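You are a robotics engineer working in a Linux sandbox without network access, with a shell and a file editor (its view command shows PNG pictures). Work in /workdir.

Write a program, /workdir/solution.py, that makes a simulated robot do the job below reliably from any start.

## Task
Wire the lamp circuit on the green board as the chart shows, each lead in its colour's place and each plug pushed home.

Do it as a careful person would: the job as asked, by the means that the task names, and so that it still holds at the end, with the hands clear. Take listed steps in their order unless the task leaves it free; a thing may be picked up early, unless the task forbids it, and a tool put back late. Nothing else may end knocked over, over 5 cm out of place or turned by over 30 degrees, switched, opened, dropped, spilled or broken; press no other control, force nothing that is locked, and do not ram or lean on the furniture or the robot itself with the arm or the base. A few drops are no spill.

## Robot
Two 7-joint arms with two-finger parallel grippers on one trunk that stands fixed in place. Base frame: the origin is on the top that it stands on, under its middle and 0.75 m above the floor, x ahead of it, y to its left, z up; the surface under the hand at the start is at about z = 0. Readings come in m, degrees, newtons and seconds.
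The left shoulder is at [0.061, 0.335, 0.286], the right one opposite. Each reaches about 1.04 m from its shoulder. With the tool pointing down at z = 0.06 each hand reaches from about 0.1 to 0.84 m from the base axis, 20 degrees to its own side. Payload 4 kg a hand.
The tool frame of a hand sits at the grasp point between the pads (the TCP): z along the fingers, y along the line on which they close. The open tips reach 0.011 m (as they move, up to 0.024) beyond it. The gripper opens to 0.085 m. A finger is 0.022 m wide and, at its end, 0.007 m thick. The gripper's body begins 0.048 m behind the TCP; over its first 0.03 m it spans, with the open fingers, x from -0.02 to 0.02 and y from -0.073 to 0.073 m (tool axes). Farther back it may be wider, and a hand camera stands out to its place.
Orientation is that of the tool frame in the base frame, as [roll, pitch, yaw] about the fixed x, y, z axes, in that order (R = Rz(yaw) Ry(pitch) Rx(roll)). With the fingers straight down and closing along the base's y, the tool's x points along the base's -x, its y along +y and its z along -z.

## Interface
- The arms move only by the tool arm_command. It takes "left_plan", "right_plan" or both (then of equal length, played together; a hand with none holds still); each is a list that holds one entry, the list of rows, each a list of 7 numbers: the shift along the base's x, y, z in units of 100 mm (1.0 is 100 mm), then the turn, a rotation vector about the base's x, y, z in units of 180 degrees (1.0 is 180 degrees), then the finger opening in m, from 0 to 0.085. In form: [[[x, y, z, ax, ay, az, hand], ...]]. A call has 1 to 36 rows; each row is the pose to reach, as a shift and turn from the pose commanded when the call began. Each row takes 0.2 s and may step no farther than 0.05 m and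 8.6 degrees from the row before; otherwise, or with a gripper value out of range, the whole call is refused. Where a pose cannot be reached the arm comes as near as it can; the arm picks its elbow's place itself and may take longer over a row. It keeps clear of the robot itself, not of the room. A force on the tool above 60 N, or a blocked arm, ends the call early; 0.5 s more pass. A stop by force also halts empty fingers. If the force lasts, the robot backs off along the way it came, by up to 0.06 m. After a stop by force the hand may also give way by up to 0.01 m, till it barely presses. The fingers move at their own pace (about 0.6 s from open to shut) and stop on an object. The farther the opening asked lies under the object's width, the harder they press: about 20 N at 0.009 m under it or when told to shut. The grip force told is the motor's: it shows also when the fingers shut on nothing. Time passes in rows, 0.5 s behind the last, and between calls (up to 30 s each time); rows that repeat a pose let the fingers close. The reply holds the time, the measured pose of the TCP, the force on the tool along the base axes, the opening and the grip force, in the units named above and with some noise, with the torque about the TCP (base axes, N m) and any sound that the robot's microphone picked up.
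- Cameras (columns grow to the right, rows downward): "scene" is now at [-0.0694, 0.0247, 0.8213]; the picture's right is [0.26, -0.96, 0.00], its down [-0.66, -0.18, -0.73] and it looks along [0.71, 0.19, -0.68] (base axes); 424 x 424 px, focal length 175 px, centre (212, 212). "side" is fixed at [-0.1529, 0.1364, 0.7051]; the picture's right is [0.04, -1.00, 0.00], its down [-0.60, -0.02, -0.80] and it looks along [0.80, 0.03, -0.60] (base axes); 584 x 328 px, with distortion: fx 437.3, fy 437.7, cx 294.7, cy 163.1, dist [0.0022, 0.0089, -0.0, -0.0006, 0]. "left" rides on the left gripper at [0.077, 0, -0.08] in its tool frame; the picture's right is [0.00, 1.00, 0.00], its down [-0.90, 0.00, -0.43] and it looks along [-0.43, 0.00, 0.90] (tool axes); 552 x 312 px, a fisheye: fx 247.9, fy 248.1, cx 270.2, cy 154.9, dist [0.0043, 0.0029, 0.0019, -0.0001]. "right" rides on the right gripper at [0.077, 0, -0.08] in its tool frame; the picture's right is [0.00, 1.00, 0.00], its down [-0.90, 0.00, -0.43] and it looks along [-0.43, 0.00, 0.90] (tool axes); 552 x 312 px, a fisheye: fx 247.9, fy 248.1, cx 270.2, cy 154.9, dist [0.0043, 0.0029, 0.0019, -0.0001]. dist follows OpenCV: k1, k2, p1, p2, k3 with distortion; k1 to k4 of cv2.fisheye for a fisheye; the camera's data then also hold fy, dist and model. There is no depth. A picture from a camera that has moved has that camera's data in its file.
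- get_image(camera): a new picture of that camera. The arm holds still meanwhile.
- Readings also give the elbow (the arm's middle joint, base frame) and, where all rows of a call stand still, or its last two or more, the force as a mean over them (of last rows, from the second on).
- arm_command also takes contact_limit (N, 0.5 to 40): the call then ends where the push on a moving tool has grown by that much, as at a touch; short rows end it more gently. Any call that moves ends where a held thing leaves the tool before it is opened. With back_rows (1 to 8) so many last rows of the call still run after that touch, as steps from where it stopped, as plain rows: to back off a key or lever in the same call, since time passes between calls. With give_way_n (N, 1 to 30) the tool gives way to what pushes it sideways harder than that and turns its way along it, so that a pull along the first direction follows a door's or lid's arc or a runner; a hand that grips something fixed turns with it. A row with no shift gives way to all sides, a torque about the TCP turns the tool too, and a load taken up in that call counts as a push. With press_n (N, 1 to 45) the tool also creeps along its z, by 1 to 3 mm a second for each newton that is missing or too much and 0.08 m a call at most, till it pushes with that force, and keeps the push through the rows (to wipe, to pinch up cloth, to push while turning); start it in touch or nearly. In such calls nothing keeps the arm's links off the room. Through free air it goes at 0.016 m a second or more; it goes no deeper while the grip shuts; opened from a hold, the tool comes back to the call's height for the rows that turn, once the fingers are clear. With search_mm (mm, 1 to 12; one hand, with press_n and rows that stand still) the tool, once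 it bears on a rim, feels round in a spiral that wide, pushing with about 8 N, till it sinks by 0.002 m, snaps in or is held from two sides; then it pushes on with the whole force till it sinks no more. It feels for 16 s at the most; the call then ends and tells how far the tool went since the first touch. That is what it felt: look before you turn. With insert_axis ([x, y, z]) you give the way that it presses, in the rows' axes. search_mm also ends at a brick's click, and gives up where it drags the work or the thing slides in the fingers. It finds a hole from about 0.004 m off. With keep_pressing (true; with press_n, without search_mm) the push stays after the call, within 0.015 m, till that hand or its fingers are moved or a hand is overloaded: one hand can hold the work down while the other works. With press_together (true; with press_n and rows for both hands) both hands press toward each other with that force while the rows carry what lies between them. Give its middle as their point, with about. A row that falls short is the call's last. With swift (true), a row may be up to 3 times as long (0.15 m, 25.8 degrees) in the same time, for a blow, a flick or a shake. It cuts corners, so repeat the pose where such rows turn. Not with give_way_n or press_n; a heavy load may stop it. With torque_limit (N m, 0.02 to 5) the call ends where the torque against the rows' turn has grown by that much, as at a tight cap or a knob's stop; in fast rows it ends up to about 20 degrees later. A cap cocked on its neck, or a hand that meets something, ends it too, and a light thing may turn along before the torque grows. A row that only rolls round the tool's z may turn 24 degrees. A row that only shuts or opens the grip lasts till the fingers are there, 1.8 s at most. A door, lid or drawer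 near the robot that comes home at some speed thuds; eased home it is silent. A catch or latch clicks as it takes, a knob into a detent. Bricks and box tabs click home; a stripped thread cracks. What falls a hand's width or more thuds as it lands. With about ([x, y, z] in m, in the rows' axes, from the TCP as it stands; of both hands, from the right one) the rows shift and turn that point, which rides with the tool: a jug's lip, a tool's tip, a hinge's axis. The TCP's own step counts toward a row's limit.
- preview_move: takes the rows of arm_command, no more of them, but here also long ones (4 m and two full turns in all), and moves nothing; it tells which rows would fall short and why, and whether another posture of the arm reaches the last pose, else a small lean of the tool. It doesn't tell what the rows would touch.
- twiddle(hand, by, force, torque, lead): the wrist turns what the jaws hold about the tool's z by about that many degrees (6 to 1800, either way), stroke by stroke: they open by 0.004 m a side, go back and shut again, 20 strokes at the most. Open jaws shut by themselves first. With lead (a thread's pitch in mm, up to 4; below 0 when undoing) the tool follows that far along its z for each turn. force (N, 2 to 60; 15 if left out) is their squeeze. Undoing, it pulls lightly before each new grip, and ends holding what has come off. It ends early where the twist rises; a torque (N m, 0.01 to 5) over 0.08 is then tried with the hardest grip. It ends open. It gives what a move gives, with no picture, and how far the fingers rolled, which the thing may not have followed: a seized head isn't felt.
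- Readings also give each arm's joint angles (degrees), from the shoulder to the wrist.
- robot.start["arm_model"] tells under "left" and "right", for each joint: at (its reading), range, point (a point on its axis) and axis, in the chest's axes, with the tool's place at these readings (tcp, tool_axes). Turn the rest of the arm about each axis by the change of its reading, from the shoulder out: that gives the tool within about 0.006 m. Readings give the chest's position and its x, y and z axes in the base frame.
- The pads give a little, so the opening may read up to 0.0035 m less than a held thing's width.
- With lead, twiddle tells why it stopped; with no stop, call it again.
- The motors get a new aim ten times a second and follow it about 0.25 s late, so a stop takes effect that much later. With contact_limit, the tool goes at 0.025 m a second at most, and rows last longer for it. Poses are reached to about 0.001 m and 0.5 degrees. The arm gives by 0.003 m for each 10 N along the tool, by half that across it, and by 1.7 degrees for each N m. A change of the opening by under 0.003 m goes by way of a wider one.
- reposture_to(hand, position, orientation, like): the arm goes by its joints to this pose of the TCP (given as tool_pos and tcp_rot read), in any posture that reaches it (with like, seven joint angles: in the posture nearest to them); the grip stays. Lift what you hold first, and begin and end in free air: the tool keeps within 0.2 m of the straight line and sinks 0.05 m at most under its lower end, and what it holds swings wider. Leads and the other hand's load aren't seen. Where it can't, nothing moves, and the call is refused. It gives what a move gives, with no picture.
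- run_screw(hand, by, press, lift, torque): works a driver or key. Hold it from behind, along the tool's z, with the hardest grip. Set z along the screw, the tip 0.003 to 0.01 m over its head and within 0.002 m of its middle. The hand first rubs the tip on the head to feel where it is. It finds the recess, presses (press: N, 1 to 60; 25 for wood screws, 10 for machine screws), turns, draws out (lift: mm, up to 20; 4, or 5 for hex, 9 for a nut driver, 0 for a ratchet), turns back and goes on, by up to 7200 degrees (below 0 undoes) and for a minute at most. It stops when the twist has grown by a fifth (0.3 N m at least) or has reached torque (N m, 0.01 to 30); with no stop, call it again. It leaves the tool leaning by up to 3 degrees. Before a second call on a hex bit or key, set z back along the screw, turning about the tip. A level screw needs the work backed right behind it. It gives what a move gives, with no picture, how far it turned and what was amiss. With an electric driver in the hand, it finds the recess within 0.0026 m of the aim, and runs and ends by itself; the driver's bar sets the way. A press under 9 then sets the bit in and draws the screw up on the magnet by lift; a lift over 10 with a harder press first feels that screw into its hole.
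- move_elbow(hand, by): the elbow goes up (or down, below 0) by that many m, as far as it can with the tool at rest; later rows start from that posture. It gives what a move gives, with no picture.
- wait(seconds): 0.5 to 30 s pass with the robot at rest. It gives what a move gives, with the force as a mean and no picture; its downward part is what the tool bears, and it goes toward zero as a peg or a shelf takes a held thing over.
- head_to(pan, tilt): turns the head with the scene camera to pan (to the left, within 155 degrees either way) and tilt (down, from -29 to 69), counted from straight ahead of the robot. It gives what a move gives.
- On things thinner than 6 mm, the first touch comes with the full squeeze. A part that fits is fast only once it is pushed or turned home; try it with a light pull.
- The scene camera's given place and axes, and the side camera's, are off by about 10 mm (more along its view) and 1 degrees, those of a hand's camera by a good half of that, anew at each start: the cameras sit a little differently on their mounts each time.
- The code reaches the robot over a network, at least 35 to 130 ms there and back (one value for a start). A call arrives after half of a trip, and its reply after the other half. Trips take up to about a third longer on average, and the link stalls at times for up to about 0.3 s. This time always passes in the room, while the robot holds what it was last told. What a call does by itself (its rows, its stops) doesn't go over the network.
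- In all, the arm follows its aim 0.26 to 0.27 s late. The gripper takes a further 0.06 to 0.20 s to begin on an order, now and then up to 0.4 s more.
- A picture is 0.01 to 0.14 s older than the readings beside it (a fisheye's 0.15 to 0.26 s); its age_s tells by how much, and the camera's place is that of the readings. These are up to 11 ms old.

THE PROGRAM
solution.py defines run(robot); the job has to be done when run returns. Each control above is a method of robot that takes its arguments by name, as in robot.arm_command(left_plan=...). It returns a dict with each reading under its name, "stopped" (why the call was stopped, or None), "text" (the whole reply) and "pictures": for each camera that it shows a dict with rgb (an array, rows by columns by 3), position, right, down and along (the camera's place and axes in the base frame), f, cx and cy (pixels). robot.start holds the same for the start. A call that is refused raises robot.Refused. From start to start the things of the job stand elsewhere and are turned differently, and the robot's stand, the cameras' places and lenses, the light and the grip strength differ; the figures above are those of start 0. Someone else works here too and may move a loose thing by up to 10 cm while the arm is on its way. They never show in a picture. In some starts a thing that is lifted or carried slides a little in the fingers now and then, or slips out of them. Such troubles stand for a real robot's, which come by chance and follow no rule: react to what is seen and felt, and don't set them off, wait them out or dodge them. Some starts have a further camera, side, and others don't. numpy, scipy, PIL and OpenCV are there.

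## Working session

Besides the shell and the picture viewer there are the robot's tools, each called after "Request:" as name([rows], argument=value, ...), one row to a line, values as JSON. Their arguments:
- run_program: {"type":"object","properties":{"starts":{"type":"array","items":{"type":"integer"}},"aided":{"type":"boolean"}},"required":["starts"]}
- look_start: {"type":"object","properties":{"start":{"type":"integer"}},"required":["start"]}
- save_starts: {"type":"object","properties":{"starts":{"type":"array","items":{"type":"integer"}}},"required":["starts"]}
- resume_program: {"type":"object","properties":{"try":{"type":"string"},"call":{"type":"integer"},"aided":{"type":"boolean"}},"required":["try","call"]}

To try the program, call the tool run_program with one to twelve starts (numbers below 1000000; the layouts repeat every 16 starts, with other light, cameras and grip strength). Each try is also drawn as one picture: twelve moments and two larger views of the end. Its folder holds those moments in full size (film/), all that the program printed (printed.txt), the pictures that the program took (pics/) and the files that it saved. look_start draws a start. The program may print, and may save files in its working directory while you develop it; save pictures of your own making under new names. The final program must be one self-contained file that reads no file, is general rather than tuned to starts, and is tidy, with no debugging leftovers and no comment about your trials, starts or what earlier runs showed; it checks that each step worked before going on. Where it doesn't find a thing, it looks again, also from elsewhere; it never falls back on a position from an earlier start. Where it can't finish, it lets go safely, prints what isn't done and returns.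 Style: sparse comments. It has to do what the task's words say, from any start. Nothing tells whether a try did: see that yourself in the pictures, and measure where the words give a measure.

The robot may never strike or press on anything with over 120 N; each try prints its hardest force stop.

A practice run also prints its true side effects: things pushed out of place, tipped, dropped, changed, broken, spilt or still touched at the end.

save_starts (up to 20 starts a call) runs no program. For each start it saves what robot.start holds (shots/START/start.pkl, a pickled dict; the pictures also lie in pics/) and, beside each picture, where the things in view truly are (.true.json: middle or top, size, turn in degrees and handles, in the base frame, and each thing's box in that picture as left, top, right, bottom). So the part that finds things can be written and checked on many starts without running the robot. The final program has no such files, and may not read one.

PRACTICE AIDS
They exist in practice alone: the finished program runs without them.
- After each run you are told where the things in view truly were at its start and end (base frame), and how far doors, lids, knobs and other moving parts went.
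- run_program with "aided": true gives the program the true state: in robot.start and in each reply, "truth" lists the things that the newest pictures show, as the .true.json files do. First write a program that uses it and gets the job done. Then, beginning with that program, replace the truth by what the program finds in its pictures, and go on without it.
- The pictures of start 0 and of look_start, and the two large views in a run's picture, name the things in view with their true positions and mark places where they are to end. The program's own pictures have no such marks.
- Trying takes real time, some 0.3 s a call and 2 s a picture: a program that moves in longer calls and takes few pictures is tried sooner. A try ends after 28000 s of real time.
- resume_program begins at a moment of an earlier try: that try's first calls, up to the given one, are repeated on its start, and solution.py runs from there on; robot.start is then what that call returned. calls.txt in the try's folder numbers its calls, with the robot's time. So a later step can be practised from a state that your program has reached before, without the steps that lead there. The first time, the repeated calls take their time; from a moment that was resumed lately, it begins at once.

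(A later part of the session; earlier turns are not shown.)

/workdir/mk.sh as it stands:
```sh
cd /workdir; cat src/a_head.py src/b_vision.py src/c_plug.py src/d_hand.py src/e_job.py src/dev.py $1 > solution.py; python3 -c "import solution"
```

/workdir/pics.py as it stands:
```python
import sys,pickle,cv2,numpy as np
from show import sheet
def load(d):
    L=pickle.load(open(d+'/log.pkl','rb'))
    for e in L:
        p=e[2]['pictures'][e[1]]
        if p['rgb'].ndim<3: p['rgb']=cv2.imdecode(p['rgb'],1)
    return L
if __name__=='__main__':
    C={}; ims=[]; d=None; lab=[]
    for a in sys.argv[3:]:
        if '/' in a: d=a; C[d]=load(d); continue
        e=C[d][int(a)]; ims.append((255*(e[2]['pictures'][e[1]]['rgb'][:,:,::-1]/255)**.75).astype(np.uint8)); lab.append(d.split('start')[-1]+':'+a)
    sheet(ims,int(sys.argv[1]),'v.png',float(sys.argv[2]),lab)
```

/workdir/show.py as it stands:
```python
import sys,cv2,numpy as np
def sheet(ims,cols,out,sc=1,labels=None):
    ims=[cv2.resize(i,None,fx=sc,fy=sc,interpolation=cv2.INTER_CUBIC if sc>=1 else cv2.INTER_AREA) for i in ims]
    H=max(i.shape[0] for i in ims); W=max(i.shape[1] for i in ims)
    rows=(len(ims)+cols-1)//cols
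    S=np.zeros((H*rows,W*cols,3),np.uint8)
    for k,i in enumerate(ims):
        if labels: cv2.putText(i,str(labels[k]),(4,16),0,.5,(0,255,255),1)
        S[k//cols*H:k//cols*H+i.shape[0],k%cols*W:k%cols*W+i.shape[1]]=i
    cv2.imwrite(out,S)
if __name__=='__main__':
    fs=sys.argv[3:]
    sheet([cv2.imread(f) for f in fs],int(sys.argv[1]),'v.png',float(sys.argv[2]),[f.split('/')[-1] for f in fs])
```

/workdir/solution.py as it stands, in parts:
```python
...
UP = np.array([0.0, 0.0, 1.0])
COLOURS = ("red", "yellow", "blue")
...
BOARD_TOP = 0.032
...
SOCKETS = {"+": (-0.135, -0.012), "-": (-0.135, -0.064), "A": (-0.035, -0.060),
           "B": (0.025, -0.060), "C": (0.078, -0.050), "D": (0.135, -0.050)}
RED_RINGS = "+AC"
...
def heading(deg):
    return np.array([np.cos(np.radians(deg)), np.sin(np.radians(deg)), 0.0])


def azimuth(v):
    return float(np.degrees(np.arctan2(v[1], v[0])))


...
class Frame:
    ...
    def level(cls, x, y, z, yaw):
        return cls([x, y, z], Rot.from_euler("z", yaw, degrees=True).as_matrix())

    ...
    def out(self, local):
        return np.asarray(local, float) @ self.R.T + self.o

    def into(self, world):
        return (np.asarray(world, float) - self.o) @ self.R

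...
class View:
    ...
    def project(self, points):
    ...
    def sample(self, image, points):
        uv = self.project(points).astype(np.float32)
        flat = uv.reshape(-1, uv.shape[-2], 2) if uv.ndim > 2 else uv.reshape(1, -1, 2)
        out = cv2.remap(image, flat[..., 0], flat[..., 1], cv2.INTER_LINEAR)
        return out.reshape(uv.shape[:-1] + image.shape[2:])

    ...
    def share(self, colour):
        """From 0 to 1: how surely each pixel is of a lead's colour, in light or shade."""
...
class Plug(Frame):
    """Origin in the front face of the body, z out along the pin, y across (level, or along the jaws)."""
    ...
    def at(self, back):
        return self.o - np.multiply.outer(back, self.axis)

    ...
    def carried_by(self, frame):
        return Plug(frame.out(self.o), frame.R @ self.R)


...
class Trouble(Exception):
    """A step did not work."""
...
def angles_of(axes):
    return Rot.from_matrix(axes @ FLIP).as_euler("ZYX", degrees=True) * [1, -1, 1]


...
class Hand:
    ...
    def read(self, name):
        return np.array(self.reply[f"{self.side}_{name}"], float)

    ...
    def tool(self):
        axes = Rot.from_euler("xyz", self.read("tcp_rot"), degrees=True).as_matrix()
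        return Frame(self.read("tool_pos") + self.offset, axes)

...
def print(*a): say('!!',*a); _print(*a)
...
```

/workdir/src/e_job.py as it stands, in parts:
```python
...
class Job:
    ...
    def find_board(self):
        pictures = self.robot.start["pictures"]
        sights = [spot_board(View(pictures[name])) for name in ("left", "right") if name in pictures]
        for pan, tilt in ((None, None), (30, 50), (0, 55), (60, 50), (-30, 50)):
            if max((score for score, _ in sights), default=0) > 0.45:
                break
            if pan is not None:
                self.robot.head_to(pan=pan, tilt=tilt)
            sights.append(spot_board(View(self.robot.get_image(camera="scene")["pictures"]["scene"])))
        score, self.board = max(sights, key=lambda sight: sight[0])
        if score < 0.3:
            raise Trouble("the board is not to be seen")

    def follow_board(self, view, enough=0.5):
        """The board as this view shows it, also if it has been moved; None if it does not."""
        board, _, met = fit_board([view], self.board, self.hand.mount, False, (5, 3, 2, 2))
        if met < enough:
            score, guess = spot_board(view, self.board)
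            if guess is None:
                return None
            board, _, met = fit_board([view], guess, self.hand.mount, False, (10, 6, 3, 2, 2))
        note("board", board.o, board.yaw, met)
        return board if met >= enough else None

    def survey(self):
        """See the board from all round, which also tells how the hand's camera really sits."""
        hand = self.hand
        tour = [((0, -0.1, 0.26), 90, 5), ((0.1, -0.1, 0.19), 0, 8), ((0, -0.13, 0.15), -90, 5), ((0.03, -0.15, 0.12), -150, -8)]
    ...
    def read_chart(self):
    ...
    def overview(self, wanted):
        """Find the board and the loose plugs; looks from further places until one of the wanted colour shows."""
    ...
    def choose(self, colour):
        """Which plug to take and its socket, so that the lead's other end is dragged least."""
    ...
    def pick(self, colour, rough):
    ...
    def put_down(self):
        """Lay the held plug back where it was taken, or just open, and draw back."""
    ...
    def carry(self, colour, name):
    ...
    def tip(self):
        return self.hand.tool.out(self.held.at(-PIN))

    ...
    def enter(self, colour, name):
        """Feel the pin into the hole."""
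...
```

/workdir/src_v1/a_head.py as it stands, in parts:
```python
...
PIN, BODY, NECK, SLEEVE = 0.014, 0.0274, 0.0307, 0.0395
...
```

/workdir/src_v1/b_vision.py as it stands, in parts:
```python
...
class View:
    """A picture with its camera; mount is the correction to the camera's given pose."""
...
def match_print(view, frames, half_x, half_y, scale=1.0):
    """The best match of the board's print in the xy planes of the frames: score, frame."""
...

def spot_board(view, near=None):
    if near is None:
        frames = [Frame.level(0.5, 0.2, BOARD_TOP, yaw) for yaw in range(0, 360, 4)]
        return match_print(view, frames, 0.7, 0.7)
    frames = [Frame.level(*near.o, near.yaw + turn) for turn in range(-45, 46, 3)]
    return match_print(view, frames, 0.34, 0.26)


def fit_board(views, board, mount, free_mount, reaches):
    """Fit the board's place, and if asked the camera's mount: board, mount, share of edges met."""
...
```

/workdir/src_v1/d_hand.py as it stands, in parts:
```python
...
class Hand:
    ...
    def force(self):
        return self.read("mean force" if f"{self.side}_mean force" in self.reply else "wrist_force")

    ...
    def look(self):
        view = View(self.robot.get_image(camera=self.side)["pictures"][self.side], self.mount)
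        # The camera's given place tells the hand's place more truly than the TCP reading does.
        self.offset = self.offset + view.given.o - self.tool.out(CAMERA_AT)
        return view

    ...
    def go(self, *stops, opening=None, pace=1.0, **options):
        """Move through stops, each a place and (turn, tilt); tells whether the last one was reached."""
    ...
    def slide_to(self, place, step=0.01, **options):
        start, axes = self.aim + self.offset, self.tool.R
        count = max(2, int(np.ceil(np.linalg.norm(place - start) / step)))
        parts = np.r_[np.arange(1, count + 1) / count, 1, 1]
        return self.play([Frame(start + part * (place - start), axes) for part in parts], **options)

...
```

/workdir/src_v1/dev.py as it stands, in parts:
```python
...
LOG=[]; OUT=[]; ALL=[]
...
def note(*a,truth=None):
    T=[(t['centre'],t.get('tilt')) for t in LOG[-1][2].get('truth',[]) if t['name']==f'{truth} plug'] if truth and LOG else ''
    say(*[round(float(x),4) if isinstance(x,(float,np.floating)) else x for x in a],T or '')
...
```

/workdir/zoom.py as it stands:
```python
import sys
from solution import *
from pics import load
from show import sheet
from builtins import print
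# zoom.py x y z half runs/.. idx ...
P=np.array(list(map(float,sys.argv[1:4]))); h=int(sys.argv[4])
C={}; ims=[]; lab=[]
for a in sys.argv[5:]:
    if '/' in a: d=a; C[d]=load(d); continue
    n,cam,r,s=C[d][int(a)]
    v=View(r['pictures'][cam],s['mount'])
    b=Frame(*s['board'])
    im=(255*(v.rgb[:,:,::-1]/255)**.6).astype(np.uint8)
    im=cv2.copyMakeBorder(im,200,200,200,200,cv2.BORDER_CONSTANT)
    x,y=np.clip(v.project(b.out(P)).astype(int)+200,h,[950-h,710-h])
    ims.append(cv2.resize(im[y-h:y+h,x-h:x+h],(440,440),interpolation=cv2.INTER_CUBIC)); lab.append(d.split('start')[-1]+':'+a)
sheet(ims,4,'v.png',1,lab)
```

```bash
cd /workdir && python3 - <<'E'
def edit(p,pairs):
    s=open(p).read()
    for a,b in pairs:
        assert s.count(a)==1,(s.count(a),a); s=s.replace(a,b)
    open(p,'w').write(s)
edit('src/b_vision.py',[("""def spot_board(view, near=None):
    if near is None:
        frames = [Frame.level(0.5, 0.2, BOARD_TOP, yaw) for yaw in range(0, 360, 4)]
        return match_print(view, frames, 0.7, 0.7)
    frames = [Frame.level(*near.o, near.yaw + turn) for turn in range(-45, 46, 3)]
    return match_print(view, frames, 0.34, 0.26)
""","""def spot_board(view, near=None, lifts=(0.0,)):
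    \"\"\"Score and frame of the board as it seems; lifts allow for a camera that sits higher or lower than given.\"\"\"
    if near is None:
        frames = [Frame.level(0.5, 0.2, BOARD_TOP + lift, yaw) for yaw in range(0, 360, 4) for lift in lifts]
        return match_print(view, frames, 0.7, 0.7)
    frames = [Frame.level(*near.o[:2], BOARD_TOP + lift, near.yaw + turn) for turn in range(-45, 46, 3) for lift in lifts]
    return match_print(view, frames, 0.34, 0.26)


def guess_mount(views, seeming):
    \"\"\"The board, and the shift of the camera on its mount that makes the views agree on it.\"\"\"
    effects = np.vstack([np.hstack([np.eye(3)[:, :2], -view.given.R]) for view in views])
    x = np.linalg.lstsq(effects, np.concatenate([board.o - BOARD_TOP * UP for board in seeming]), rcond=None)[0]
    return Frame.level(x[0], x[1], BOARD_TOP, azimuth(sum(board.R[:, 0] for board in seeming))), np.r_[x[2:], 0, 0, 0]
""")])
edit('src/e_job.py',[("""                score, guess = spot_board(view, self.board)
                if score < 0.3:
                    score, guess = spot_board(view)
                if score >= 0.3:
                    views.append(view)
                    boards.append(guess)
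                    self.board = guess
            if len(views) >= 3 and np.ptp([board.o for board in boards], axis=0).max() < 0.03:
                board, mount, met = fit_board(views, self.board, np.zeros(6), True, (12, 8, 5, 3, 2, 2))
""","""                score, guess = spot_board(view, self.board, np.arange(-0.036, 0.037, 0.012))
                if score < 0.35:
                    score, guess = spot_board(view, lifts=(-0.02, 0, 0.02))
                if score >= 0.35:
                    views.append(view)
                    boards.append(guess)
                    self.board = Frame([*guess.o[:2], BOARD_TOP], guess.R)
            if len(views) >= 3:
                board, mount, met = fit_board(views, *guess_mount(views, boards), True, (12, 8, 5, 3, 2, 2))
"""),
("""        sights = [spot_board(View(pictures[name])) for name in ("left", "right") if name in pictures]
""","""        sights = [spot_board(View(pictures[name]), lifts=(-0.015, 0.015)) for name in ("left", "right") if name in pictures]
"""),
("""        score, self.board = max(sights, key=lambda sight: sight[0])
        if score < 0.3:
            raise Trouble("the board is not to be seen")
""","""        score, guess = max(sights, key=lambda sight: sight[0])
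        if score < 0.3:
            raise Trouble("the board is not to be seen")
        self.board = Frame([*guess.o[:2], BOARD_TOP], guess.R)
""")])
E
sh mk.sh
cat > sv.py <<'E'
import sys,time
from solution import *
from pics import load
from builtins import print
for d in sys.argv[1:]:
    L=load(d); T=[t for t in L[0][2]['truth'] if 'board' in t['name']][0]
    b=Frame(*[e for e in L if e[1]=='left'][0][3]['board'])
    V=[View(e[2]['pictures'][e[1]]) for e in L if e[1]=='left'][:4]
    t=time.time()
    G=[spot_board(v,b,np.arange(-0.036, 0.037, 0.012)) for v in V]
    g=guess_mount(V,[x[1] for x in G])
    bb,m,met=fit_board(V,*g,True,(12,8,5,3,2,2)); print(d[-7:],np.round([x[0] for x in G],2),((g[0].o-T['centre'])[:2]*1e3).round(),(g[1][:3]*1e3).round(),'->',((bb.o-T['centre'])[:2]*1e3).round(1),(m*1e3).round(),round(met,2),round(time.time()-t,1))
E
python3 sv.py runs/013_* runs/011_start1[0-3] | cut -c1-190
python3 - <<'E'
from pics import load
L=load('runs/013_start26')
print([t for t in L[12][2]['truth'] if 'plug' in t['name']][:2])
E
```

```text
start20 [0.54 0.75 0.6  0.52] [-0. -2.] [ 9. 11.  5.] -> [-0.8 -0.1] [ 10.   6.   6. -14.  -6.   0.] 0.93 6.0
start22 [0.62 0.67 0.55 0.59] [ 2. -3.] [ 4. -7. -3.] -> [ 0.6 -0.9] [ 3. -4. -3.  9. -1.  4.] 0.92 5.4
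start23 [0.52 0.68 0.56 0.51] [ 2. -2.] [ 3. -3. 25.] -> [-0.  -0.4] [ 2. -4. 21.  3. -3. -3.] 0.92 6.2
start25 [0.4  0.67 0.51 0.44] [ 1. -1.] [ 1.  1. 23.] -> [-0.5 -1. ] [ 2.  1. 21.  2.  4.  2.] 0.89 6.7
start26 [0.55 0.63 0.55 0.58] [ 1. -2.] [-2. -3. -1.] -> [ 1.3 -0.5] [-4. -3. -3.  1.  4. -2.] 0.92 7.1
start27 [0.56 0.68 0.55 0.55] [ 2. -3.] [ 9.  1. 13.] -> [ 0.8 -0. ] [ 8.  2. 11.  3.  3.  5.] 0.93 6.8
start28 [0.46 0.69 0.57 0.48] [ 1. -2.] [ 6. -2. 12.] -> [-0.8 -0.5] [ 2. -3.  7. -5.  9.  5.] 0.93 7.1
start29 [0.53 0.6  0.52 0.59] [ 1. -3.] [0. 4. 2.] -> [ 0.4 -0.8] [-5.  6.  2.  5. 14.  7.] 0.89 7.0
start30 [0.6  0.66 0.54 0.58] [ 2. -3.] [-1.  2.  1.] -> [-0.6  0.1] [  2.  -0.  -6.  -7. -13.   4.] 0.92 7.0
start31 [0.57 0.68 0.56 0.58] [ 1. -2.] [2. 0. 0.] -> [0.1 0.7] [ 1. -1. -3. -4.  4.  0.] 0.92 6.8
start10 [0.57 0.67 0.58 0.58] [ 1. -2.] [-6. -3. 12.] -> [0.6 0.1] [-4. -4.  9. -2. -9.  0.] 0.93 6.8
start11 [0.54 0.66 0.51 0.52] [ 3. -1.] [ 4.  5. -4.] -> [ 0.8 -0.8] [ 3.  5. -6.  3.  3. -4.] 0.91 5.7
start12 [0.55 0.71 0.58 0.51] [ 1. -3.] [ 7.  1. 13.] -> [-0.3 -0.2] [ 7.  1.  9. -3. -2.  6.] 0.92 6.8
start13 [0.57 0.66 0.52 0.58] [ 1. -2.] [2. 4. 2.] -> [0.1 0.4] [ 3.  5.  3.  5. -6.  6.] 0.91 7.1
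[{'name': 'red plug', 'centre': [0.524, 0.078, 0.006], 'size': [0.013, 0.013, 0.054], 'yaw': -78.0, 'tilt': 90, 'foot_top_z': [0.0, 0.013]}, {'name': 'red plug', 'centre': [0.812, 0.389, 0.006], 'size': [0.013, 0.013, 0.054], 'yaw': -82.0, 'tilt': 90, 'foot_top_z': [0.0, 0.013]}]
```

```bash
cd /workdir && cat > bias.py <<'E'
import sys,re
from solution import *
from pics import load
from builtins import print
for d in sys.argv[1:]:
    L=load(d); N=open(d+'/notes.txt').read().split('\n')
    final={}
    for e in L:
        for t in e[2].get('truth',[]):
            if t['name'].endswith('plug') and abs(t['centre'][2]-.045)<.0011 and e[3] and e[3]['board']:
                b=Frame(*e[3]['board'])
                for n,xy in SOCKETS.items():
                    if np.linalg.norm(b.into(t['centre'])[:2]-xy)<.006: final[n]=np.array(t['centre'])
    pic=0; first=False; rows=[]
    for l in N:
        if re.match(r'   #\d+ pic',l): pic=int(l.split()[-1])
        if l.startswith('== take'): name=l.split()[-1]; col=l.split()[2]; first=True
        if l.startswith('hold') and first is True: lift=pic; first=1.0
        if l.startswith('poke'):
            ab=re.match(r'poke (\(.*?\))',l).group(1)
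            if first:
                first=False
                e=L[pic]; s=e[3]; tool=Frame(*s['tool']); p=Plug(*s['held']).carried_by(tool)
                t=min((t for t in e[2]['truth'] if t['name']==col+' plug'),key=lambda t:np.linalg.norm(t['centre']-p.o))
                a=heading(angles_of(tool.R)[0]); c=np.cross(UP,a); M=np.array([a,c,UP])
                so=Frame(*s['board']).out([*SOCKETS[name],0])
                e0=L[lift]; s0=e0[3]; p0=Plug(*s0['held']).carried_by(Frame(*s0['tool']))
                t0=min((t for t in e0[2]['truth'] if t['name']==col+' plug'),key=lambda t:np.linalg.norm(t['centre']-p0.o))
                rows.append([name,'lift dz',round((t0['centre'][2]-p0.at(.0125)[2])*1e3,1),'dip',round(p0.dip),t0['tilt'],'true-est plug',(M@(t['centre']-p.at(.0125))*1e3).round(1),'tilt',t['tilt'],'socket',(M@(final.get(name,so)-so)*1e3).round(1)[:2],ab])
            rows[-1][-1]=ab
    print(d,(L[-1][3]['mount']*1e3).round())
    for r in rows: print('  ',*r)
E
python3 bias.py runs/013_start2[26789] runs/013_start3*
```

```text
runs/013_start22 [ 3. -4. -3.  9. -1.  4.]
   B lift dz -0.4 dip 0 90 true-est plug [ 0.2 -0.2 -0.3] tilt 0 socket [-0.3 -0.8] (0, 0)
   C lift dz -0.0 dip 0 90 true-est plug [ 0.1 -0.5  0.2] tilt 1 socket [-1.   0.4] (0, 0)
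   A lift dz -0.2 dip 0 90 true-est plug [0.4 0.2 0.1] tilt 1 socket [-0.8 -0.9] (0, 0)
   + lift dz 0.4 dip 0 90 true-est plug [-0.2 -0.9  0.4] tilt 0 socket [-0.9 -1.4] (0, 0)
   D lift dz -0.9 dip -3 90 true-est plug [-0.8 -0.4 -0.8] tilt 3 socket [-0.6  0. ] (1, 0)
   - lift dz 0.6 dip 0 90 true-est plug [ 0.4 -0.1 -0.3] tilt 2 socket [-0.  -0.2] (0, 1)
runs/013_start26 [-4. -3. -3.  1.  4. -2.]
   B lift dz -0.2 dip 0 90 true-est plug [0.7 0.  0.8] tilt 1 socket [-0.3 -0.8] (-1, 0)
   C lift dz 0.4 dip 0 90 true-est plug [0.7 0.  0.5] tilt 3 socket [-1.4 -0. ] (-2, 0)
   A lift dz 0.2 dip 0 91 true-est plug [0.2 0.1 0.5] tilt 1 socket [-0.8 -0.2] (0, 0)
   + lift dz -0.1 dip 0 90 true-est plug [0.8 0.4 0.2] tilt 4 socket [-0.5 -0.5] (-1, 0)
   - lift dz -0.3 dip 0 90 true-est plug [ 0.  -0.3 -0.3] tilt 1 socket [-1.2 -1. ] (0, -1)
   D lift dz -0.1 dip 0 90 true-est plug [-0.3  0.6 -0.3] tilt 1 socket [-1.4 -0.5] (-1, 0)
runs/013_start27 [ 8.  2. 11.  3.  3.  5.]
   B lift dz 0.8 dip 0 90 true-est plug [ 0.3 -0.2  0.7] tilt 1 socket [-0.2  0.3] (0, 0)
   C lift dz 0.5 dip 0 90 true-est plug [ 0.7 -0.5 -0. ] tilt 1 socket [0. 0.] (0, 0)
   A lift dz 0.2 dip 0 90 true-est plug [ 0.9 -0.4  0.1] tilt 3 socket [0.1 0.1] (-1, 0)
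   + lift dz 0.2 dip 0 90 true-est plug [1.1 0.2 0.6] tilt 0 socket [0.  0.2] (0, 0)
   D lift dz 0.4 dip 0 90 true-est plug [ 1.3 -0.5 -0.2] tilt 1 socket [0.8 0.2] (0, 0)
   - lift dz -0.2 dip 0 90 true-est plug [ 1.1 -0.7  0.1] tilt 3 socket [-0.2 -0.2] (-1, 0)
runs/013_start28 [ 2. -3.  7. -5.  9.  5.]
   B lift dz -0.6 dip 0 90 true-est plug [0.7 0.1 0.2] tilt 1 socket [-0.7  0.6] (-1, 0)
   C lift dz 0.3 dip 0 90 true-est plug [-0.   0.6 -0.8] tilt 1 socket [-0.7  1. ] (0, 0)
   A lift dz -0.0 dip 0 90 true-est plug [0.5 0.6 0.3] tilt 1 socket [-0.3  0.4] (0, 0)
   + lift dz -0.2 dip 0 90 true-est plug [0.2 1.1 4.3] tilt 0 socket [-0.2  0. ] (0, 0)
   - lift dz -0.0 dip 0 90 true-est plug [ 0.7  0.7 -0.5] tilt 7 socket [0.3 0.7] (-2, 0)
   D lift dz -0.0 dip 0 90 true-est plug [ 1.3  0.2 -0.6] tilt 2 socket [-0.9  0.3] (-1, 0)
runs/013_start29 [-5.  6.  2.  5. 14.  7.]
   B lift dz 0.4 dip 0 90 true-est plug [-0.2  0.7  0.4] tilt 0 socket [-0.5 -0.6] (0, 0)
   C lift dz -0.7 dip 0 90 true-est plug [ 0.1 -0.2 -1. ] tilt 1 socket [-0.5  0.7] (0, 0)
   + lift dz -0.2 dip 0 90 true-est plug [-0.3 -0.6  0.5] tilt 1 socket [0.2 0.1] (0, 0)
   A lift dz 0.3 dip 0 90 true-est plug [ 0.5 -0.1 -0.4] tilt 1 socket [ 0.  -0.5] (0, 0)
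   - lift dz 0.0 dip 0 90 true-est plug [ 0.3 -0.2  0.1] tilt 1 socket [-0.3  0.1] (0, 0)
   D lift dz -0.2 dip 0 90 true-est plug [ 0.2 -0.1 -0.5] tilt 1 socket [0.1 1. ] (0, 0)
runs/013_start30 [  2.  -0.  -6.  -7. -13.   4.]
   C lift dz 0.3 dip 0 90 true-est plug [ 0.4  0.6 -0.1] tilt 1 socket [-0.7  1. ] (0, 0)
   B lift dz 0.3 dip 0 90 true-est plug [-0.5  0.5 -0.3] tilt 1 socket [-0.4  1.1] (0, 0)
   A lift dz -0.7 dip 0 90 true-est plug [-0.9  1.3  0. ] tilt 0 socket [-0.5  1.5] (0, 0)
   + lift dz 0.3 dip 0 90 true-est plug [0.5 0.4 0.3] tilt 3 socket [0.2 0.5] (0, 0)
   - lift dz 0.5 dip 0 90 true-est plug [-0.1  0.3 -0.5] tilt 1 socket [0.2 1.1] (0, 0)
   D lift dz 0.5 dip 0 90 true-est plug [ 0.9  0.7 -0.5] tilt 1 socket [0.3 1.2] (0, 0)
runs/013_start31 [ 1. -1. -3. -4.  4.  0.]
   B lift dz 0.3 dip 0 90 true-est plug [0.1 0.6 0.3] tilt 1 socket [0.2 0.9] (0, 0)
   C lift dz 0.2 dip 0 90 true-est plug [0.7 0.5 0.2] tilt 1 socket [0.2 0.2] (0, 0)
   A lift dz 0.2 dip 0 90 true-est plug [1.3 0.3 0. ] tilt 2 socket [0.4 1. ] (0, 0)
   + lift dz 0.5 dip 0 90 true-est plug [0.2 0.1 0.5] tilt 0 socket [1.4 0.8] (0, 0)
   - lift dz -0.1 dip 0 90 true-est plug [0.2 0.3 0.3] tilt 1 socket [0.8 0. ] (0, 0)
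   D lift dz 0.4 dip 0 90 true-est plug [1.2 0.1 0.3] tilt 1 socket [-0.4  0. ] (0, 0)
```

```bash
cd /workdir && grep -h -e '^poke' -e '^== take' -e '^pressed' -e '^front' runs/013_start22/notes.txt | cut -c1-62 ; echo; grep -h -e '^poke' -e '^== take' -e '^pressed' -e '^front' runs/013_start26/notes.txt | cut -c1-62 | tail -32; echo;  sed -n '/to C/,/== take red/p' runs/013_start27/notes.txt | tail -42 | cut -c1-210 | sed 's/q \[[^]]*\]//'; grep stands runs/013_start27/notes.txt | cut -c1-150
```

```text
== take yellow [-0.253 -0.192 -0.026] to B 
poke (0, 0) [-0.22  0.41 -1.88] [ 1.1  1.  -0.7] [([0.51, 0.34
poke (0, 0) [-0.13  0.25 -2.67] [1.2  2.25 1.59] [([0.51, 0.34
pressed [0.9 1.1 0.8] snap 
front [-0.0352  0.3833  0.1661] 
== take yellow [ 0.235 -0.194 -0.026] to C 
poke (0, 0) [-0.48  0.04 -1.85] [ 0.1  0.  -0.1] [([0.509, 0.3
poke (0, 0) [-0.22 -0.19 -3.01] [-0.57  0.85  1.2 ] [([0.509, 
pressed [-3.47  0.   13.9 ] snap 
front [0.6632 0.3695 0.011 ] 
== take red [ 0.32  -0.208 -0.026] to A 
poke (0, 0) [-0.02  1.04 -2.43] [ 0.5  2.6 -0.1] [([0.44, 0.08
pressed [-0.8  0.6  1.4] snap 
front [ 0.0863  1.351  -0.2644] 
== take red [-0.205 -0.216 -0.026] to + 
poke (0, 0) [-0.04  0.82 -3.31] [-1.97  1.8   1.67] [([0.357, 
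pressed [-0.5  0.1  0.9] snap 
front [0.0327 0.9604 0.1867] 
== take blue [ 0.259 -0.149 -0.026] to D 
poke (0, 0) [ 0.4  -0.51 -0.26] [ 1.2 -0.5  1.2] [([0.419, 0.1
poke (0, 0) [ 0.39 -0.58 -0.6 ] [ 0.6 -0.4 -0.5] [([0.419, 0.1
poke (1, 0) [ 0.95 -0.91 -3.48] [1.78 1.63 2.19] [([0.419, 0.1
pressed [-3.66 -0.95 14.4 ] snap 
front [ 1.1729 -0.5702  0.6567] 
== take blue [-0.176 -0.148 -0.026] to - 
poke (0, 0) [ 0.37  0.3  -0.35] [1.4 1.4 1.1] [([0.392, 0.239,
poke (0, 0) [ 0.53  0.23 -0.47] [0.9 0.3 0.9] [([0.392, 0.239,
poke (1, 0) [-0.27 -1.91  1.18] [-0.3 -0.2  1.9] [([0.391, 0.2
poke (1, 0) [-0.27 -2.01  1.18] [ 0.9 -0.5  2. ] [([0.391, 0.2
poke (-1, 0) [0.29 1.91 0.13] [ 0.6 -0.2 -0.6] [([0.39, 0.238,
poke (-1, 0) [0.19 1.91 0.13] [ 0.1 -1.2 -0.2] [([0.39, 0.238,
poke (2, 0) [-0.51 -3.9   0.83] [1.2 0.2 0.6] [([0.391, 0.241,
poke (2, 0) [ 0.19 -3.7   0.73] [-0.8  0.3  0.7] [([0.391, 0.2
poke (-2, 0) [0.42 4.48 0.56] [0.2 1.  1.3] [([0.391, 0.236, 0
poke (-2, 0) [-0.09  3.7   0.52] [-0.7  0.2 -0.3] [([0.391, 0.
poke (0, 1) [ 1.05  0.5  -3.6 ] [-1.11  0.66  2.88] [([0.391, 
pressed [0.1 0.3 0.1] snap 
front [1.1259 0.3812 0.8708] 

poke (0, 0) [-0.39  1.57 -1.3 ] [ 0.5 -0.3  0.1] [([0.429, 0.3
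poke (0, 0) [-0.26  0.99 -0.97] [-0.7  0.5 -0.2] [([0.429, 0.3
poke (1, 0) [-0.69 -2.01  0.07] [-0.3  0.   0.8] [([0.429, 0.3
poke (1, 0) [-0.61 -2.11  0.07] [0.1 0.1 1.5] [([0.429, 0.313,
poke (-1, 0) [-0.24  2.36 -3.79] [-0.73  0.15  2.53] [([0.429,
pressed [-0.4  0.2  0.7] snap 
front [-0.4395  1.9643  0.4739] 
== take blue [-0.215 -0.125 -0.026] to - 
poke (0, 0) [ 0.02  0.29 -0.03] [-0.9 -0.5  0.5] [([0.468, 0.2
poke (0, 0) [ 0.2  -0.12  0.17] [-1.3  0.5  0.6] [([0.468, 0.2
poke (1, 0) [-0.66 -2.09  1.39] [0.2 0.8 1.6] [([0.469, 0.277,
poke (1, 0) [-0.66 -2.09  1.29] [-0.6  0.2  1.3] [([0.469, 0.2
poke (-1, 0) [0.7  2.32 1.2 ] [-0.3  0.   1. ] [([0.468, 0.275
poke (-1, 0) [-1.05  1.35 -0.03] [-0.5 -1.2  0.3] [([0.468, 0.
poke (2, 0) [ 0.04 -3.09  1.07] [0.  0.6 1.8] [([0.47, 0.279, 
poke (2, 0) [ 0.04 -3.19  1.07] [-0.8  0.6  1. ] [([0.47, 0.27
poke (-2, 0) [1.1  4.02 1.52] [ 0.1 -0.9 -0.3] [([0.468, 0.273
poke (-2, 0) [0.92 3.93 1.52] [0.4 1.  1.4] [([0.468, 0.273, 0
poke (0, 1) [ 2.14 -0.38  1.19] [0.6 0.  1.1] [([0.469, 0.281,
poke (0, 1) [ 2.12 -0.48  1.19] [1.1 0.9 1.8] [([0.469, 0.281,
poke (0, -1) [-1.95  0.4   0.28] [ 1.4 -0.3 -0.1] [([0.47, 0.2
poke (0, -1) [-0.64  0.54 -2.46] [1.6 0.3 0.4] [([0.47, 0.277,
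pressed [-0.4  0.4  0.8] snap 
front [-0.8122  0.8413  1.6417] 
== take blue [ 0.2   -0.118 -0.026] to D 
poke (0, 0) [-0.16  0.42 -0.4 ] [-0.6  1.   0.4] [([0.467, 0.2
poke (0, 0) [ 0.21  0.24 -0.2 ] [-0.2  1.1  1.1] [([0.467, 0.2
poke (1, 0) [ 0.82 -2.62  0.56] [ 0.2 -0.2  1. ] [([0.467, 0.2
poke (1, 0) [ 0.42 -2.62  0.56] [0.2 0.6 1.6] [([0.467, 0.278,
poke (-1, 0) [-1.25  1.64 -2.66] [-0.37 -0.2   2.19] [([0.467,
pressed [-2.46 -1.01 15.15] snap 
front [-0.7486  1.5442  0.9396] 

aim 0.28 -0.67 
   #56 125.5 arm_ l  [0.6126, 0.4228, 0.0866] [-60 -40   0] F [0.06, -0.03, -0.21] w 0.013 26.6   
   #57 pic left 21
hold 0.75 0.61 [ 0.01 -0.   -0.03] [0.6032 0.4396 0.0668] 89.3031 [([0.573, 0.396, 0.045], 0), ([0.603, 0.439, 0.067], 1)]
board [0.5124 0.4201 0.032 ] 45.6632 0.8339 
aim 0.14 -0.41 
   #58 127.1 arm_ l  [0.6118, 0.4243, 0.0814] [-60 -40   0] F [-0.02, -0.24, 0.24] w 0.013 27.4   
   #59 130.1 arm_ l {'contact_limit': 3.5} [0.6121, 0.4238, 0.075] [-60 -40   0] F [-1.97, 0.99, 2.3] w 0.013 26.9  stopped in row 10 (left hand): the force on the tool changed by
poke (0, 0) [-0.04  0.39 -3.12] [-1.97  0.99  2.3 ] [([0.573, 0.396, 0.045], 0), ([0.603, 0.439, 0.067], 1)]
   #60 133.9 arm_ l {'contact_limit': 15} [0.6122, 0.424, 0.0665] [-59 -40   0] F [-0.7, -0.2, 1.6] w 0.013 27.1  stopped in row 16 (left hand): the force on the tool changed by a
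pressed [-0.7 -0.2  1.6]  
   #61 135.3 arm_ l  [0.6122, 0.424, 0.0668] [-60 -40   0] F [0.2, 0.89, -1.06] w 0.013 26.4   
   #62 136.9 arm_ l {'contact_limit': 2.5} [0.612, 0.424, 0.067] [-60 -40   0] F [1.4, 1.1, -0.6] w 0.013 26.8  stopped in row 5 (left hand): the force on the tool changed by as m
   #63 138.3 arm_ l  [0.612, 0.424, 0.067] [-60 -40   0] F [0.92, 0.5, 0.0] w 0.013 26.8   
pin is in True 
front [-0.0388  0.6482  2.8787] 
   #64 139.9 arm_ l  [0.612, 0.424, 0.0669] [-60 -40   0] F [0.35, 0.2, -0.07] w 0.0268 0.1   
   #65 141.7 arm_ l  [0.6244, 0.4015, 0.0973] [-60 -40   0] F [-0.18, 0.06, -0.24] w 0.0268 0.0   
== push C 
   #66 143.2 arm_ l  [0.6189, 0.4127, 0.1145] [-60 -42   0] F [-0.06, 0.05, 0.0] w 0.0268 0.0   
   #67 pic left 22
board [0.5126 0.4203 0.032 ] 45.691 0.8416 
aim -0.3 -0.5 
stands C 0.73 0.89 [-0.1 -0.   3. ] [([0.573, 0.396, 0.045], 0), ([0.602, 0.44, 0.048], 1)]
   #68 145.4 arm_ l  [0.6076, 0.4334, 0.0912] [-60 -42   0] F [-0.08, 0.38, 0.04] w 0.0268 0.1   
   #69 147.2 arm_ l  [0.6075, 0.4335, 0.0911] [-60 -42   0] F [-0.31, 0.32, 0.27] w 0.0073 26.6   
neck width 0.0073 
   #70 150.6 arm_ l {'contact_limit': 22} [0.6089, 0.4329, 0.0908] [-59 -42   1] F [-2.0, -0.86, 22.04] w 0.0073 26.5  stopped in row 15 (left hand): the force on the tool changed
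pressed [-2.   -0.86 22.04]  
   #71 152.0 arm_ l  [0.609, 0.4329, 0.0908] [-59 -42   1] F [-2.2, -0.68, 1.15] w 0.0073 26.9   
corner 0.0336 
   #72 153.8 arm_ l  [0.6092, 0.4331, 0.0903] [-59 -42   1] F [-0.42, -0.17, 0.05] w 0.0261 0.1   
   #73 155.6 arm_ l  [0.623, 0.4097, 0.1189] [-59 -42   1] F [0.12, -0.06, 0.0] w 0.0261 0.1   
   #74 157.9 arm_ l  [0.6231, 0.4092, 0.1793] [-59 -15   0] F [0.03, -0.23, 0.02] w 0.0261 0.0   
   #75 160.3 arm_ l  [0.6338, 0.3003, 0.3123] [-44   3   0] F [0.24, 0.02, -0.09] w 0.0853 0.1   
   #76 pic left 23
board [0.5131 0.42   0.032 ] 45.6213 0.929 
  seen red 1.0 [-0.082 -0.195 -0.026] -151 
  seen red 0.94 [ 0.287 -0.219 -0.026] -41 
  seen blue 0.97 [-0.139 -0.144 -0.026] -176 
  seen blue 0.88 [ 0.287 -0.085 -0.026] 9 
== take red [ 0.287 -0.219 -0.026] to A 
stands C 0.73 0.89 [-0.1 -0.   3. ] [([0.573, 0.396, 0.045], 0), ([0.602, 0.44, 0.048], 1)]
stands D 0.02 0.09 [0.  0.  1.6] [([0.464, 0.279, 0.045], 1), ([0.643, 0.481, 0.045], 0)]
stands B 0.85 1.0 [-0.1  0.   0. ] [([0.573, 0.396, 0.045], 0), ([0.603, 0.44, 0.047], 1)]
stands A 0.61 0.95 [-0.1  0.   1.9] [([0.427, 0.315, 0.045], 0), ([0.531, 0.353, 0.045], 0)]
stands + 0.49 0.74 [-0.1 -0.1  7. ] [([0.427, 0.315, 0.045], 0), ([0.531, 0.353, 0.045], 0)]
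stands C 0.78 0.96 [ 0.1 -0.   3.2] [([0.573, 0.396, 0.045], 0), ([0.603, 0.44, 0.047], 1)]
stands - 0.83 0.89 [-0.1  0.1  0.6] [([0.464, 0.279, 0.045], 1), ([0.643, 0.481, 0.045], 0)]
stands D 0.84 0.87 [-0.2 -0.   0.3] [([0.464, 0.279, 0.045], 1), ([0.643, 0.481, 0.045], 0)]
stands + 0.67 1.0 [0.  0.1 1.1] [([0.427, 0.315, 0.045], 0), ([0.531, 0.353, 0.045], 0)]
stands C 0.93 0.89 [-0.1  0.   2.4] [([0.573, 0.396, 0.045], 0), ([0.603, 0.44, 0.047], 1)]
```

```bash
cd /workdir && python3 zoom.py 0.078 -0.05 0.012 55 runs/013_start27 20 21 22 23 59 60 61 62
```

```text
(no output)
```

View /workdir/v.png

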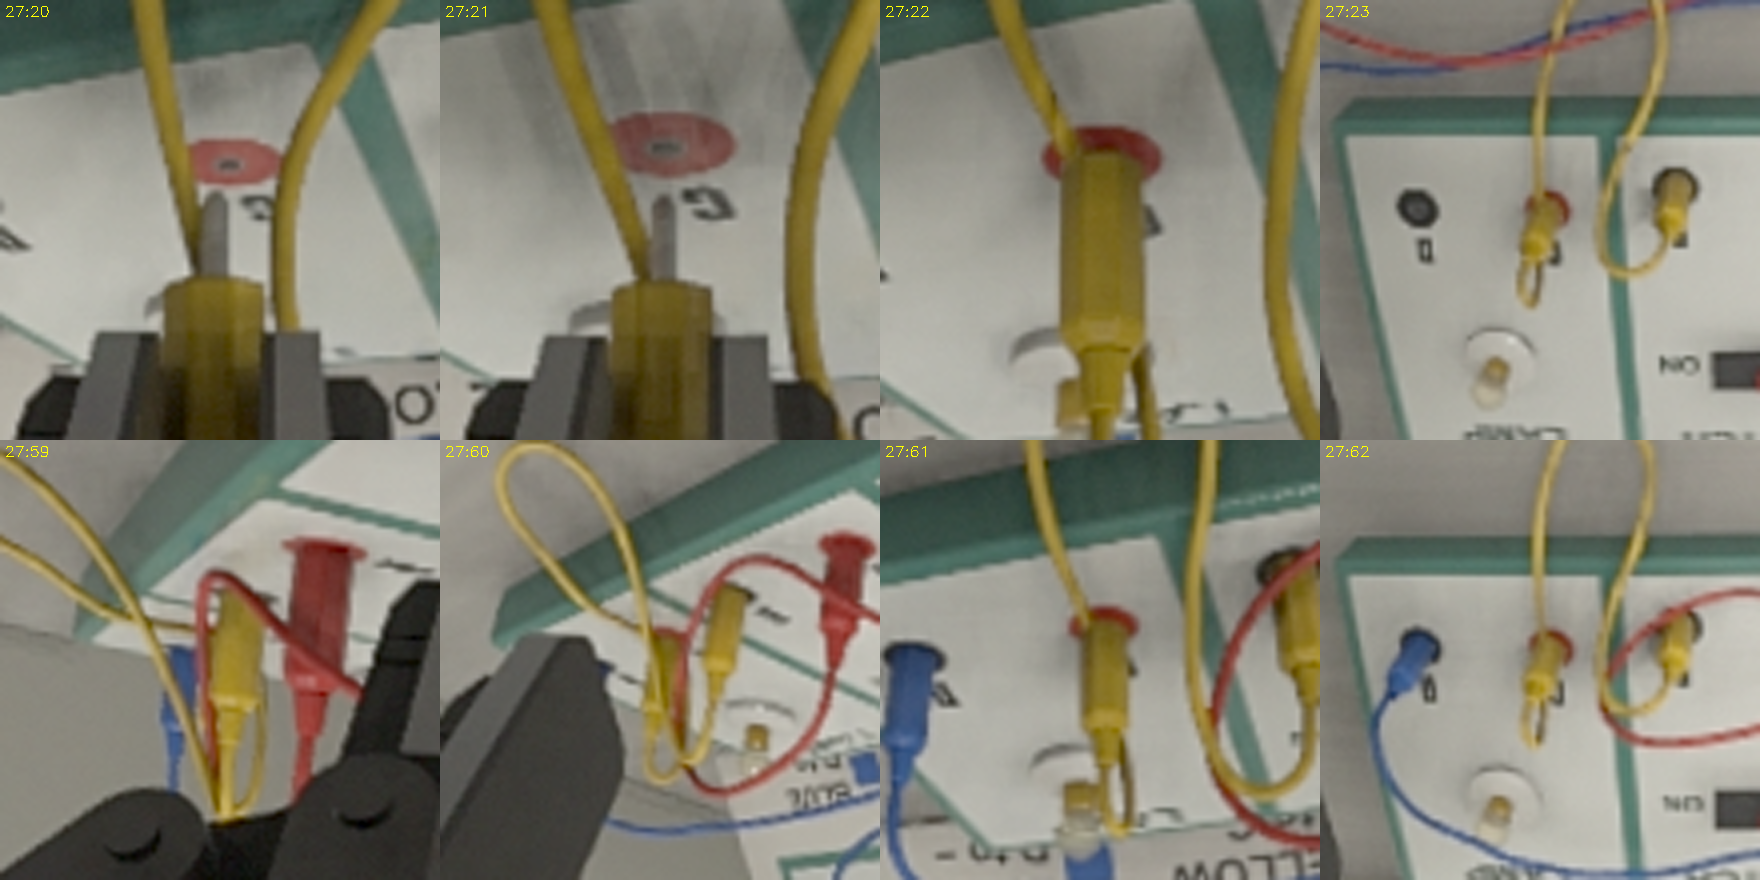

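```bash
cd /workdir && cat > src/exp5.py <<'E'

def work(self):
    Hand(self.robot, "right").go((np.array([0.36, -0.33, 0.3]), (180, 0)))
    self.find_board(); self.survey(); self.read_chart()
    hand=self.hand
    self.overview('yellow'); plug,name=self.choose('yellow'); self.pick('yellow',plug); self.carry('yellow',name); self.enter('yellow',name)
    def steps(n,d):
        out=[]
        for i in range(n):
            hand.heard=''
            hand.slide_to(hand.aim+hand.offset+d*UP)
            out.append(f'{(self.tip()[2]+PIN-BOARD_TOP)*1e3:.1f}:{hand.force[2]:.1f}{hand.heard}')
            if hand.force[2]>14: break
        note('X',' '.join(out))
        hand.look(); note('X',[(t['name'],t['centre'],t['tilt']) for t in LOG[-1][2]['truth'] if 'board' in t['name'] or t['name']=='yellow plug'])
    steps(7,-.001); steps(4,.001); steps(22,-.0008); steps(10,.0008); steps(10,.001)
    self.put_down()
Job.work=work
E
sh mk.sh src/exp5.py
```

```text
(no output)
```

Request:
run_program(starts=[23,26], aided=true)

```text
start 23: the program ran to its end; ended at 184 s after 96 calls; force stops 0; side effects: none; picture: runs/014_start23/film.png
truly, at the start (base frame, m): red lead middle [0.704, 0.313, 0.003]; red plug middle [0.556, 0.162, 0.006], turned -79.0 degrees; red plug middle [0.852, 0.464, 0.006], turned -83.0 degrees; yellow lead middle [0.643, 0.32, 0.003]; yellow plug middle [0.494, 0.17, 0.006], turned -104.0 degrees; yellow plug middle [0.793, 0.471, 0.006], turned -110.0 degrees; blue lead middle [0.563, 0.292, 0.003]; blue plug middle [0.408, 0.147, 0.006], turned -132.0 degrees; blue plug middle [0.718, 0.436, 0.006], turned -70.0 degrees; wiring chart middle [0.253, 0.556, 0.133], turned 48.0 degrees; slide switch middle [0.509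, 0.46, 0.044], slid to 0.0 (shut 0.0, open 0.014); circuit board middle [0.537, 0.448, 0.033], turned 43.0 degrees
truly, at the end (base frame, m): red lead middle [0.704, 0.313, 0.003]; red plug middle [0.556, 0.161, 0.006], turned -85.0 degrees; red plug middle [0.852, 0.464, 0.006], turned -72.0 degrees; yellow lead middle [0.669, 0.318, 0.003]; yellow plug middle [0.504, 0.193, 0.006], turned 129.0 degrees; yellow plug middle [0.793, 0.469, 0.007], turned -66.0 degrees; blue lead middle [0.563, 0.292, 0.003]; blue plug middle [0.408, 0.147, 0.006], turned -137.0 degrees; blue plug middle [0.718, 0.436, 0.006], turned -69.0 degrees; circuit board middle [0.537, 0.448, 0.033], turned 43.0 degrees; slide switch middle [0.509, 0.46, 0.044], slid to 0.0 (shut 0.0, open 0.014)
truly, parts that move: slide switch slides from 0 (shut) to 14 (open) mm: 0 at the start, 0 to 0 on the way, 0 at the end
Not done: no plug is home in +, -, A, B, C, D.

start 26: the program ran to its end; ended at 184 s after 92 calls; force stops 0; side effects: none; picture: runs/014_start26/film.png
truly, at the start (base frame, m): red lead middle [0.668, 0.234, 0.003]; red plug middle [0.524, 0.078, 0.006], turned -78.0 degrees; red plug middle [0.812, 0.389, 0.006], turned -82.0 degrees; yellow lead middle [0.642, 0.305, 0.003]; yellow plug middle [0.502, 0.146, 0.006], turned -101.0 degrees; yellow plug middle [0.782, 0.464, 0.006], turned -107.0 degrees; blue lead middle [0.599, 0.34, 0.003]; blue plug middle [0.461, 0.179, 0.006], turned -126.0 degrees; blue plug middle [0.736, 0.502, 0.006], turned -63.0 degrees; wiring chart middle [0.257, 0.574, 0.133], turned 57.0 degrees; circuit board middle [0.511, 0.42, 0.033], turned 48.0 degrees
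truly, at the end (base frame, m): red lead middle [0.668, 0.234, 0.003]; red plug middle [0.524, 0.078, 0.006], turned -78.0 degrees; red plug middle [0.812, 0.389, 0.006], turned -82.0 degrees; yellow lead middle [0.65, 0.295, 0.003]; yellow plug middle [0.502, 0.145, 0.008], turned -132.0 degrees; yellow plug middle [0.801, 0.443, 0.006], turned -63.0 degrees; blue lead middle [0.599, 0.34, 0.003]; blue plug middle [0.461, 0.179, 0.006], turned -128.0 degrees; blue plug middle [0.736, 0.502, 0.006], turned -50.0 degrees; circuit board middle [0.511, 0.42, 0.033], turned 48.0 degrees; slide switch middle [0.483, 0.43, 0.044], slid to 0.0 (shut 0.0, open 0.014)
truly, parts that move: slide switch slides from 0 (shut) to 14 (open) mm: 0 at the start, 0 to 0 on the way, 0 at the end
Not done: no plug is home in +, -, A, B, C, D.
```

```bash
cd /workdir && grep -h -e '^X' -e '^survey' -e '^poke' -e '!!' runs/014_*/notes.txt | cut -c1-260
```

```text
survey [0.5371 0.4477 0.032 ] 43.0708 [ 0.0018 -0.0036  0.0213  0.0024 -0.0028 -0.0024] 0.9146 [(array([-0.2, -0.1,  0. ]), np.float64(0.94)), (array([ 0.18, -0.07,  0.  ]), np.float64(0.91)), (array([ 0.04, -0.02,  0.  ]), np.float64(0.85)), (array([-0.04,  0
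poke (0, 0) [ 0.34  1.08 -2.76] [2.6  1.61 1.28] [([0.493, 0.177, 0.006], 90), ([0.628, 0.463, 0.067], 1)]
X 10.7:1.3 10.3:1.7 10.2:2.1 9.1:3.9 7.6:2.8 6.5:3.2 6.5:3.4 
X [('yellow plug', [0.493, 0.177, 0.006], 90), ('yellow plug', [0.628, 0.464, 0.052], 1), ('circuit board', [0.537, 0.448, 0.033], 0)] 
X 6.4:1.2 6.4:0.4 6.5:-2.2 8.1:-1.9 
X [('yellow plug', [0.493, 0.177, 0.006], 90), ('yellow plug', [0.628, 0.464, 0.053], 1), ('circuit board', [0.537, 0.448, 0.033], 0)] 
X 8.6:-2.0 8.5:2.7 7.7:2.7 6.9:3.1 6.9:3.6 6.0:5.2 5.9:5.9 5.9:6.0 5.7:7.1 5.5:7.8 4.8:8.6 4.8:9.1 4.3:10.1 4.3:11.0 1.5:7.9snap 0.7:8.2 0.5:8.3 0.5:10.3 0.5:10.2 0.4:12.5 0.4:13.6 0.3:15.1 
X [('yellow plug', [0.493, 0.177, 0.006], 90), ('yellow plug', [0.628, 0.464, 0.045], 1), ('circuit board', [0.537, 0.448, 0.033], 0)] 
X -0.0:13.2 -0.0:13.4 0.0:12.0 0.0:10.2 -0.0:8.4 -0.0:8.8 -0.0:6.7 -0.0:5.6 -0.1:2.5 0.0:2.9 
X [('yellow plug', [0.493, 0.177, 0.006], 90), ('yellow plug', [0.628, 0.464, 0.045], 0), ('circuit board', [0.537, 0.448, 0.033], 0)] 
X -0.0:0.8 -0.0:-1.7 -0.0:-3.6 0.0:-4.2 0.0:-6.3 0.7:-7.5 1.7:-8.3 1.7:-7.7 2.7:-8.1 7.9:-3.4 
X [('yellow plug', [0.493, 0.177, 0.006], 90), ('yellow plug', [0.628, 0.464, 0.053], 1), ('circuit board', [0.537, 0.448, 0.033], 0)] 
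!! Not done: no plug is home in +, -, A, B, C, D.
survey [0.5122 0.4192 0.032 ] 47.5762 [-0.0039 -0.0029 -0.0031  0.0013  0.0047 -0.0041] 0.9139 [(array([ 0.07, -0.16,  0.  ]), np.float64(0.93)), (array([0.13, 0.08, 0.  ]), np.float64(0.89)), (array([-0.07,  0.04,  0.  ]), np.float64(0.86)), (array([-0.04,  0
poke (0, 0) [-0.09  0.33 -3.49] [-0.79  2.1   2.33] [([0.573, 0.398, 0.067], 0), ([0.799, 0.471, 0.006], 90)]
X 9.7:3.3 8.0:2.8 7.5:2.5 6.6:3.3 6.0:5.1 5.8:5.8 5.6:5.4 
X [('yellow plug', [0.573, 0.398, 0.051], 1), ('yellow plug', [0.825, 0.467, 0.006], 90), ('circuit board', [0.511, 0.42, 0.033], 0)] 
X 5.8:5.5 5.8:3.7 5.8:1.9 5.9:0.2 
X [('yellow plug', [0.573, 0.398, 0.051], 1), ('yellow plug', [0.825, 0.467, 0.006], 90), ('circuit board', [0.511, 0.42, 0.033], 0)] 
X 5.7:1.1 5.7:0.3 5.7:2.6 5.7:4.5 5.7:4.8 5.6:6.6 5.2:7.6 5.0:8.2 4.2:9.8 4.1:10.6 1.8:7.8 0.6:8.2snap 0.3:7.8 0.3:8.0 0.3:10.3 0.2:12.0 0.3:14.4 
X [('yellow plug', [0.573, 0.398, 0.045], 1), ('yellow plug', [0.83, 0.466, 0.006], 90), ('circuit board', [0.511, 0.42, 0.033], 0)] 
X 0.1:12.4 0.1:10.2 0.1:8.7 0.1:6.8 0.1:6.5 0.2:4.6 0.1:2.5 0.1:2.8 0.1:0.7 0.1:-1.5 
X [('yellow plug', [0.573, 0.398, 0.045], 1), ('yellow plug', [0.83, 0.466, 0.006], 90), ('circuit board', [0.511, 0.42, 0.033], 0)] 
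X 0.0:-3.0 0.1:-5.2 0.2:-7.4 0.6:-8.1 2.7:-8.4 7.7:-3.5 8.3:-2.7 10.1:-1.1pop 11.7:-0.9 11.2:1.6 
X [('yellow plug', [0.573, 0.398, 0.056], 1), ('yellow plug', [0.83, 0.466, 0.006], 90), ('circuit board', [0.511, 0.42, 0.033], 0)] 
!! Not done: no plug is home in +, -, A, B, C, D.
```

```bash
cd /workdir && cat > wd.py <<'E'
import sys,re
from solution import *
from pics import load
from show import sheet
from builtins import print
def crossing(view,so,name):
    out={}
    for c in COLOURS:
        radii=np.arange(0.0115,0.0146,0.001) if c=='red' and name in RED_RINGS else np.arange(0.001,0.0091,0.001)
        pts=np.array([so+r*heading(a) for r in radii for a in range(0,360,6)])
        out[c]=float((view.sample(view.share(c),pts)>0.5).mean())
    return out
ims=[];lab=[];n=0
for d in sys.argv[1:]:
    L=load(d); N=open(d+'/notes.txt').read().split('\n'); first=False
    for l in N:
        if re.match(r'   #\d+ pic',l): pic=int(l.split()[-1])
        if l.startswith('== take'): name=l.split()[-1]; col=l.split()[2]; first=True
        if l.startswith('poke') and first:
            first=False; e=L[pic]; s=e[3]; v=View(e[2]['pictures']['left'],s['mount']); so=Frame(*s['board']).out([*SOCKETS[name],0])
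            o=crossing(v,so,name); n+=1
            if max(o.values())>0:
                print(d,pic,name,col,{k:round(x,3) for k,x in o.items()})
                x,y=v.project(so).astype(int); im=(255*(v.rgb[:,:,::-1]/255)**.6).astype(np.uint8)
                ims.append(cv2.resize(im[y-40:y+60,x-50:x+50],(250,250),interpolation=cv2.INTER_CUBIC)); lab.append(d.split('start')[-1]+':'+str(pic))
print(n); sheet(ims,7,'v.png',1,lab)
E
python3 wd.py runs/010_* runs/013_start2[26789] runs/013_start3* runs/008_start0
```

```text
runs/010_start2 48 - blue {'red': 0.006, 'yellow': 0.0, 'blue': 0.0}
runs/013_start22 36 + red {'red': 0.025, 'yellow': 0.0, 'blue': 0.0}
runs/013_start27 21 C yellow {'red': 0.0, 'yellow': 0.056, 'blue': 0.0}
runs/013_start30 30 A red {'red': 0.013, 'yellow': 0.0, 'blue': 0.0}
83
```

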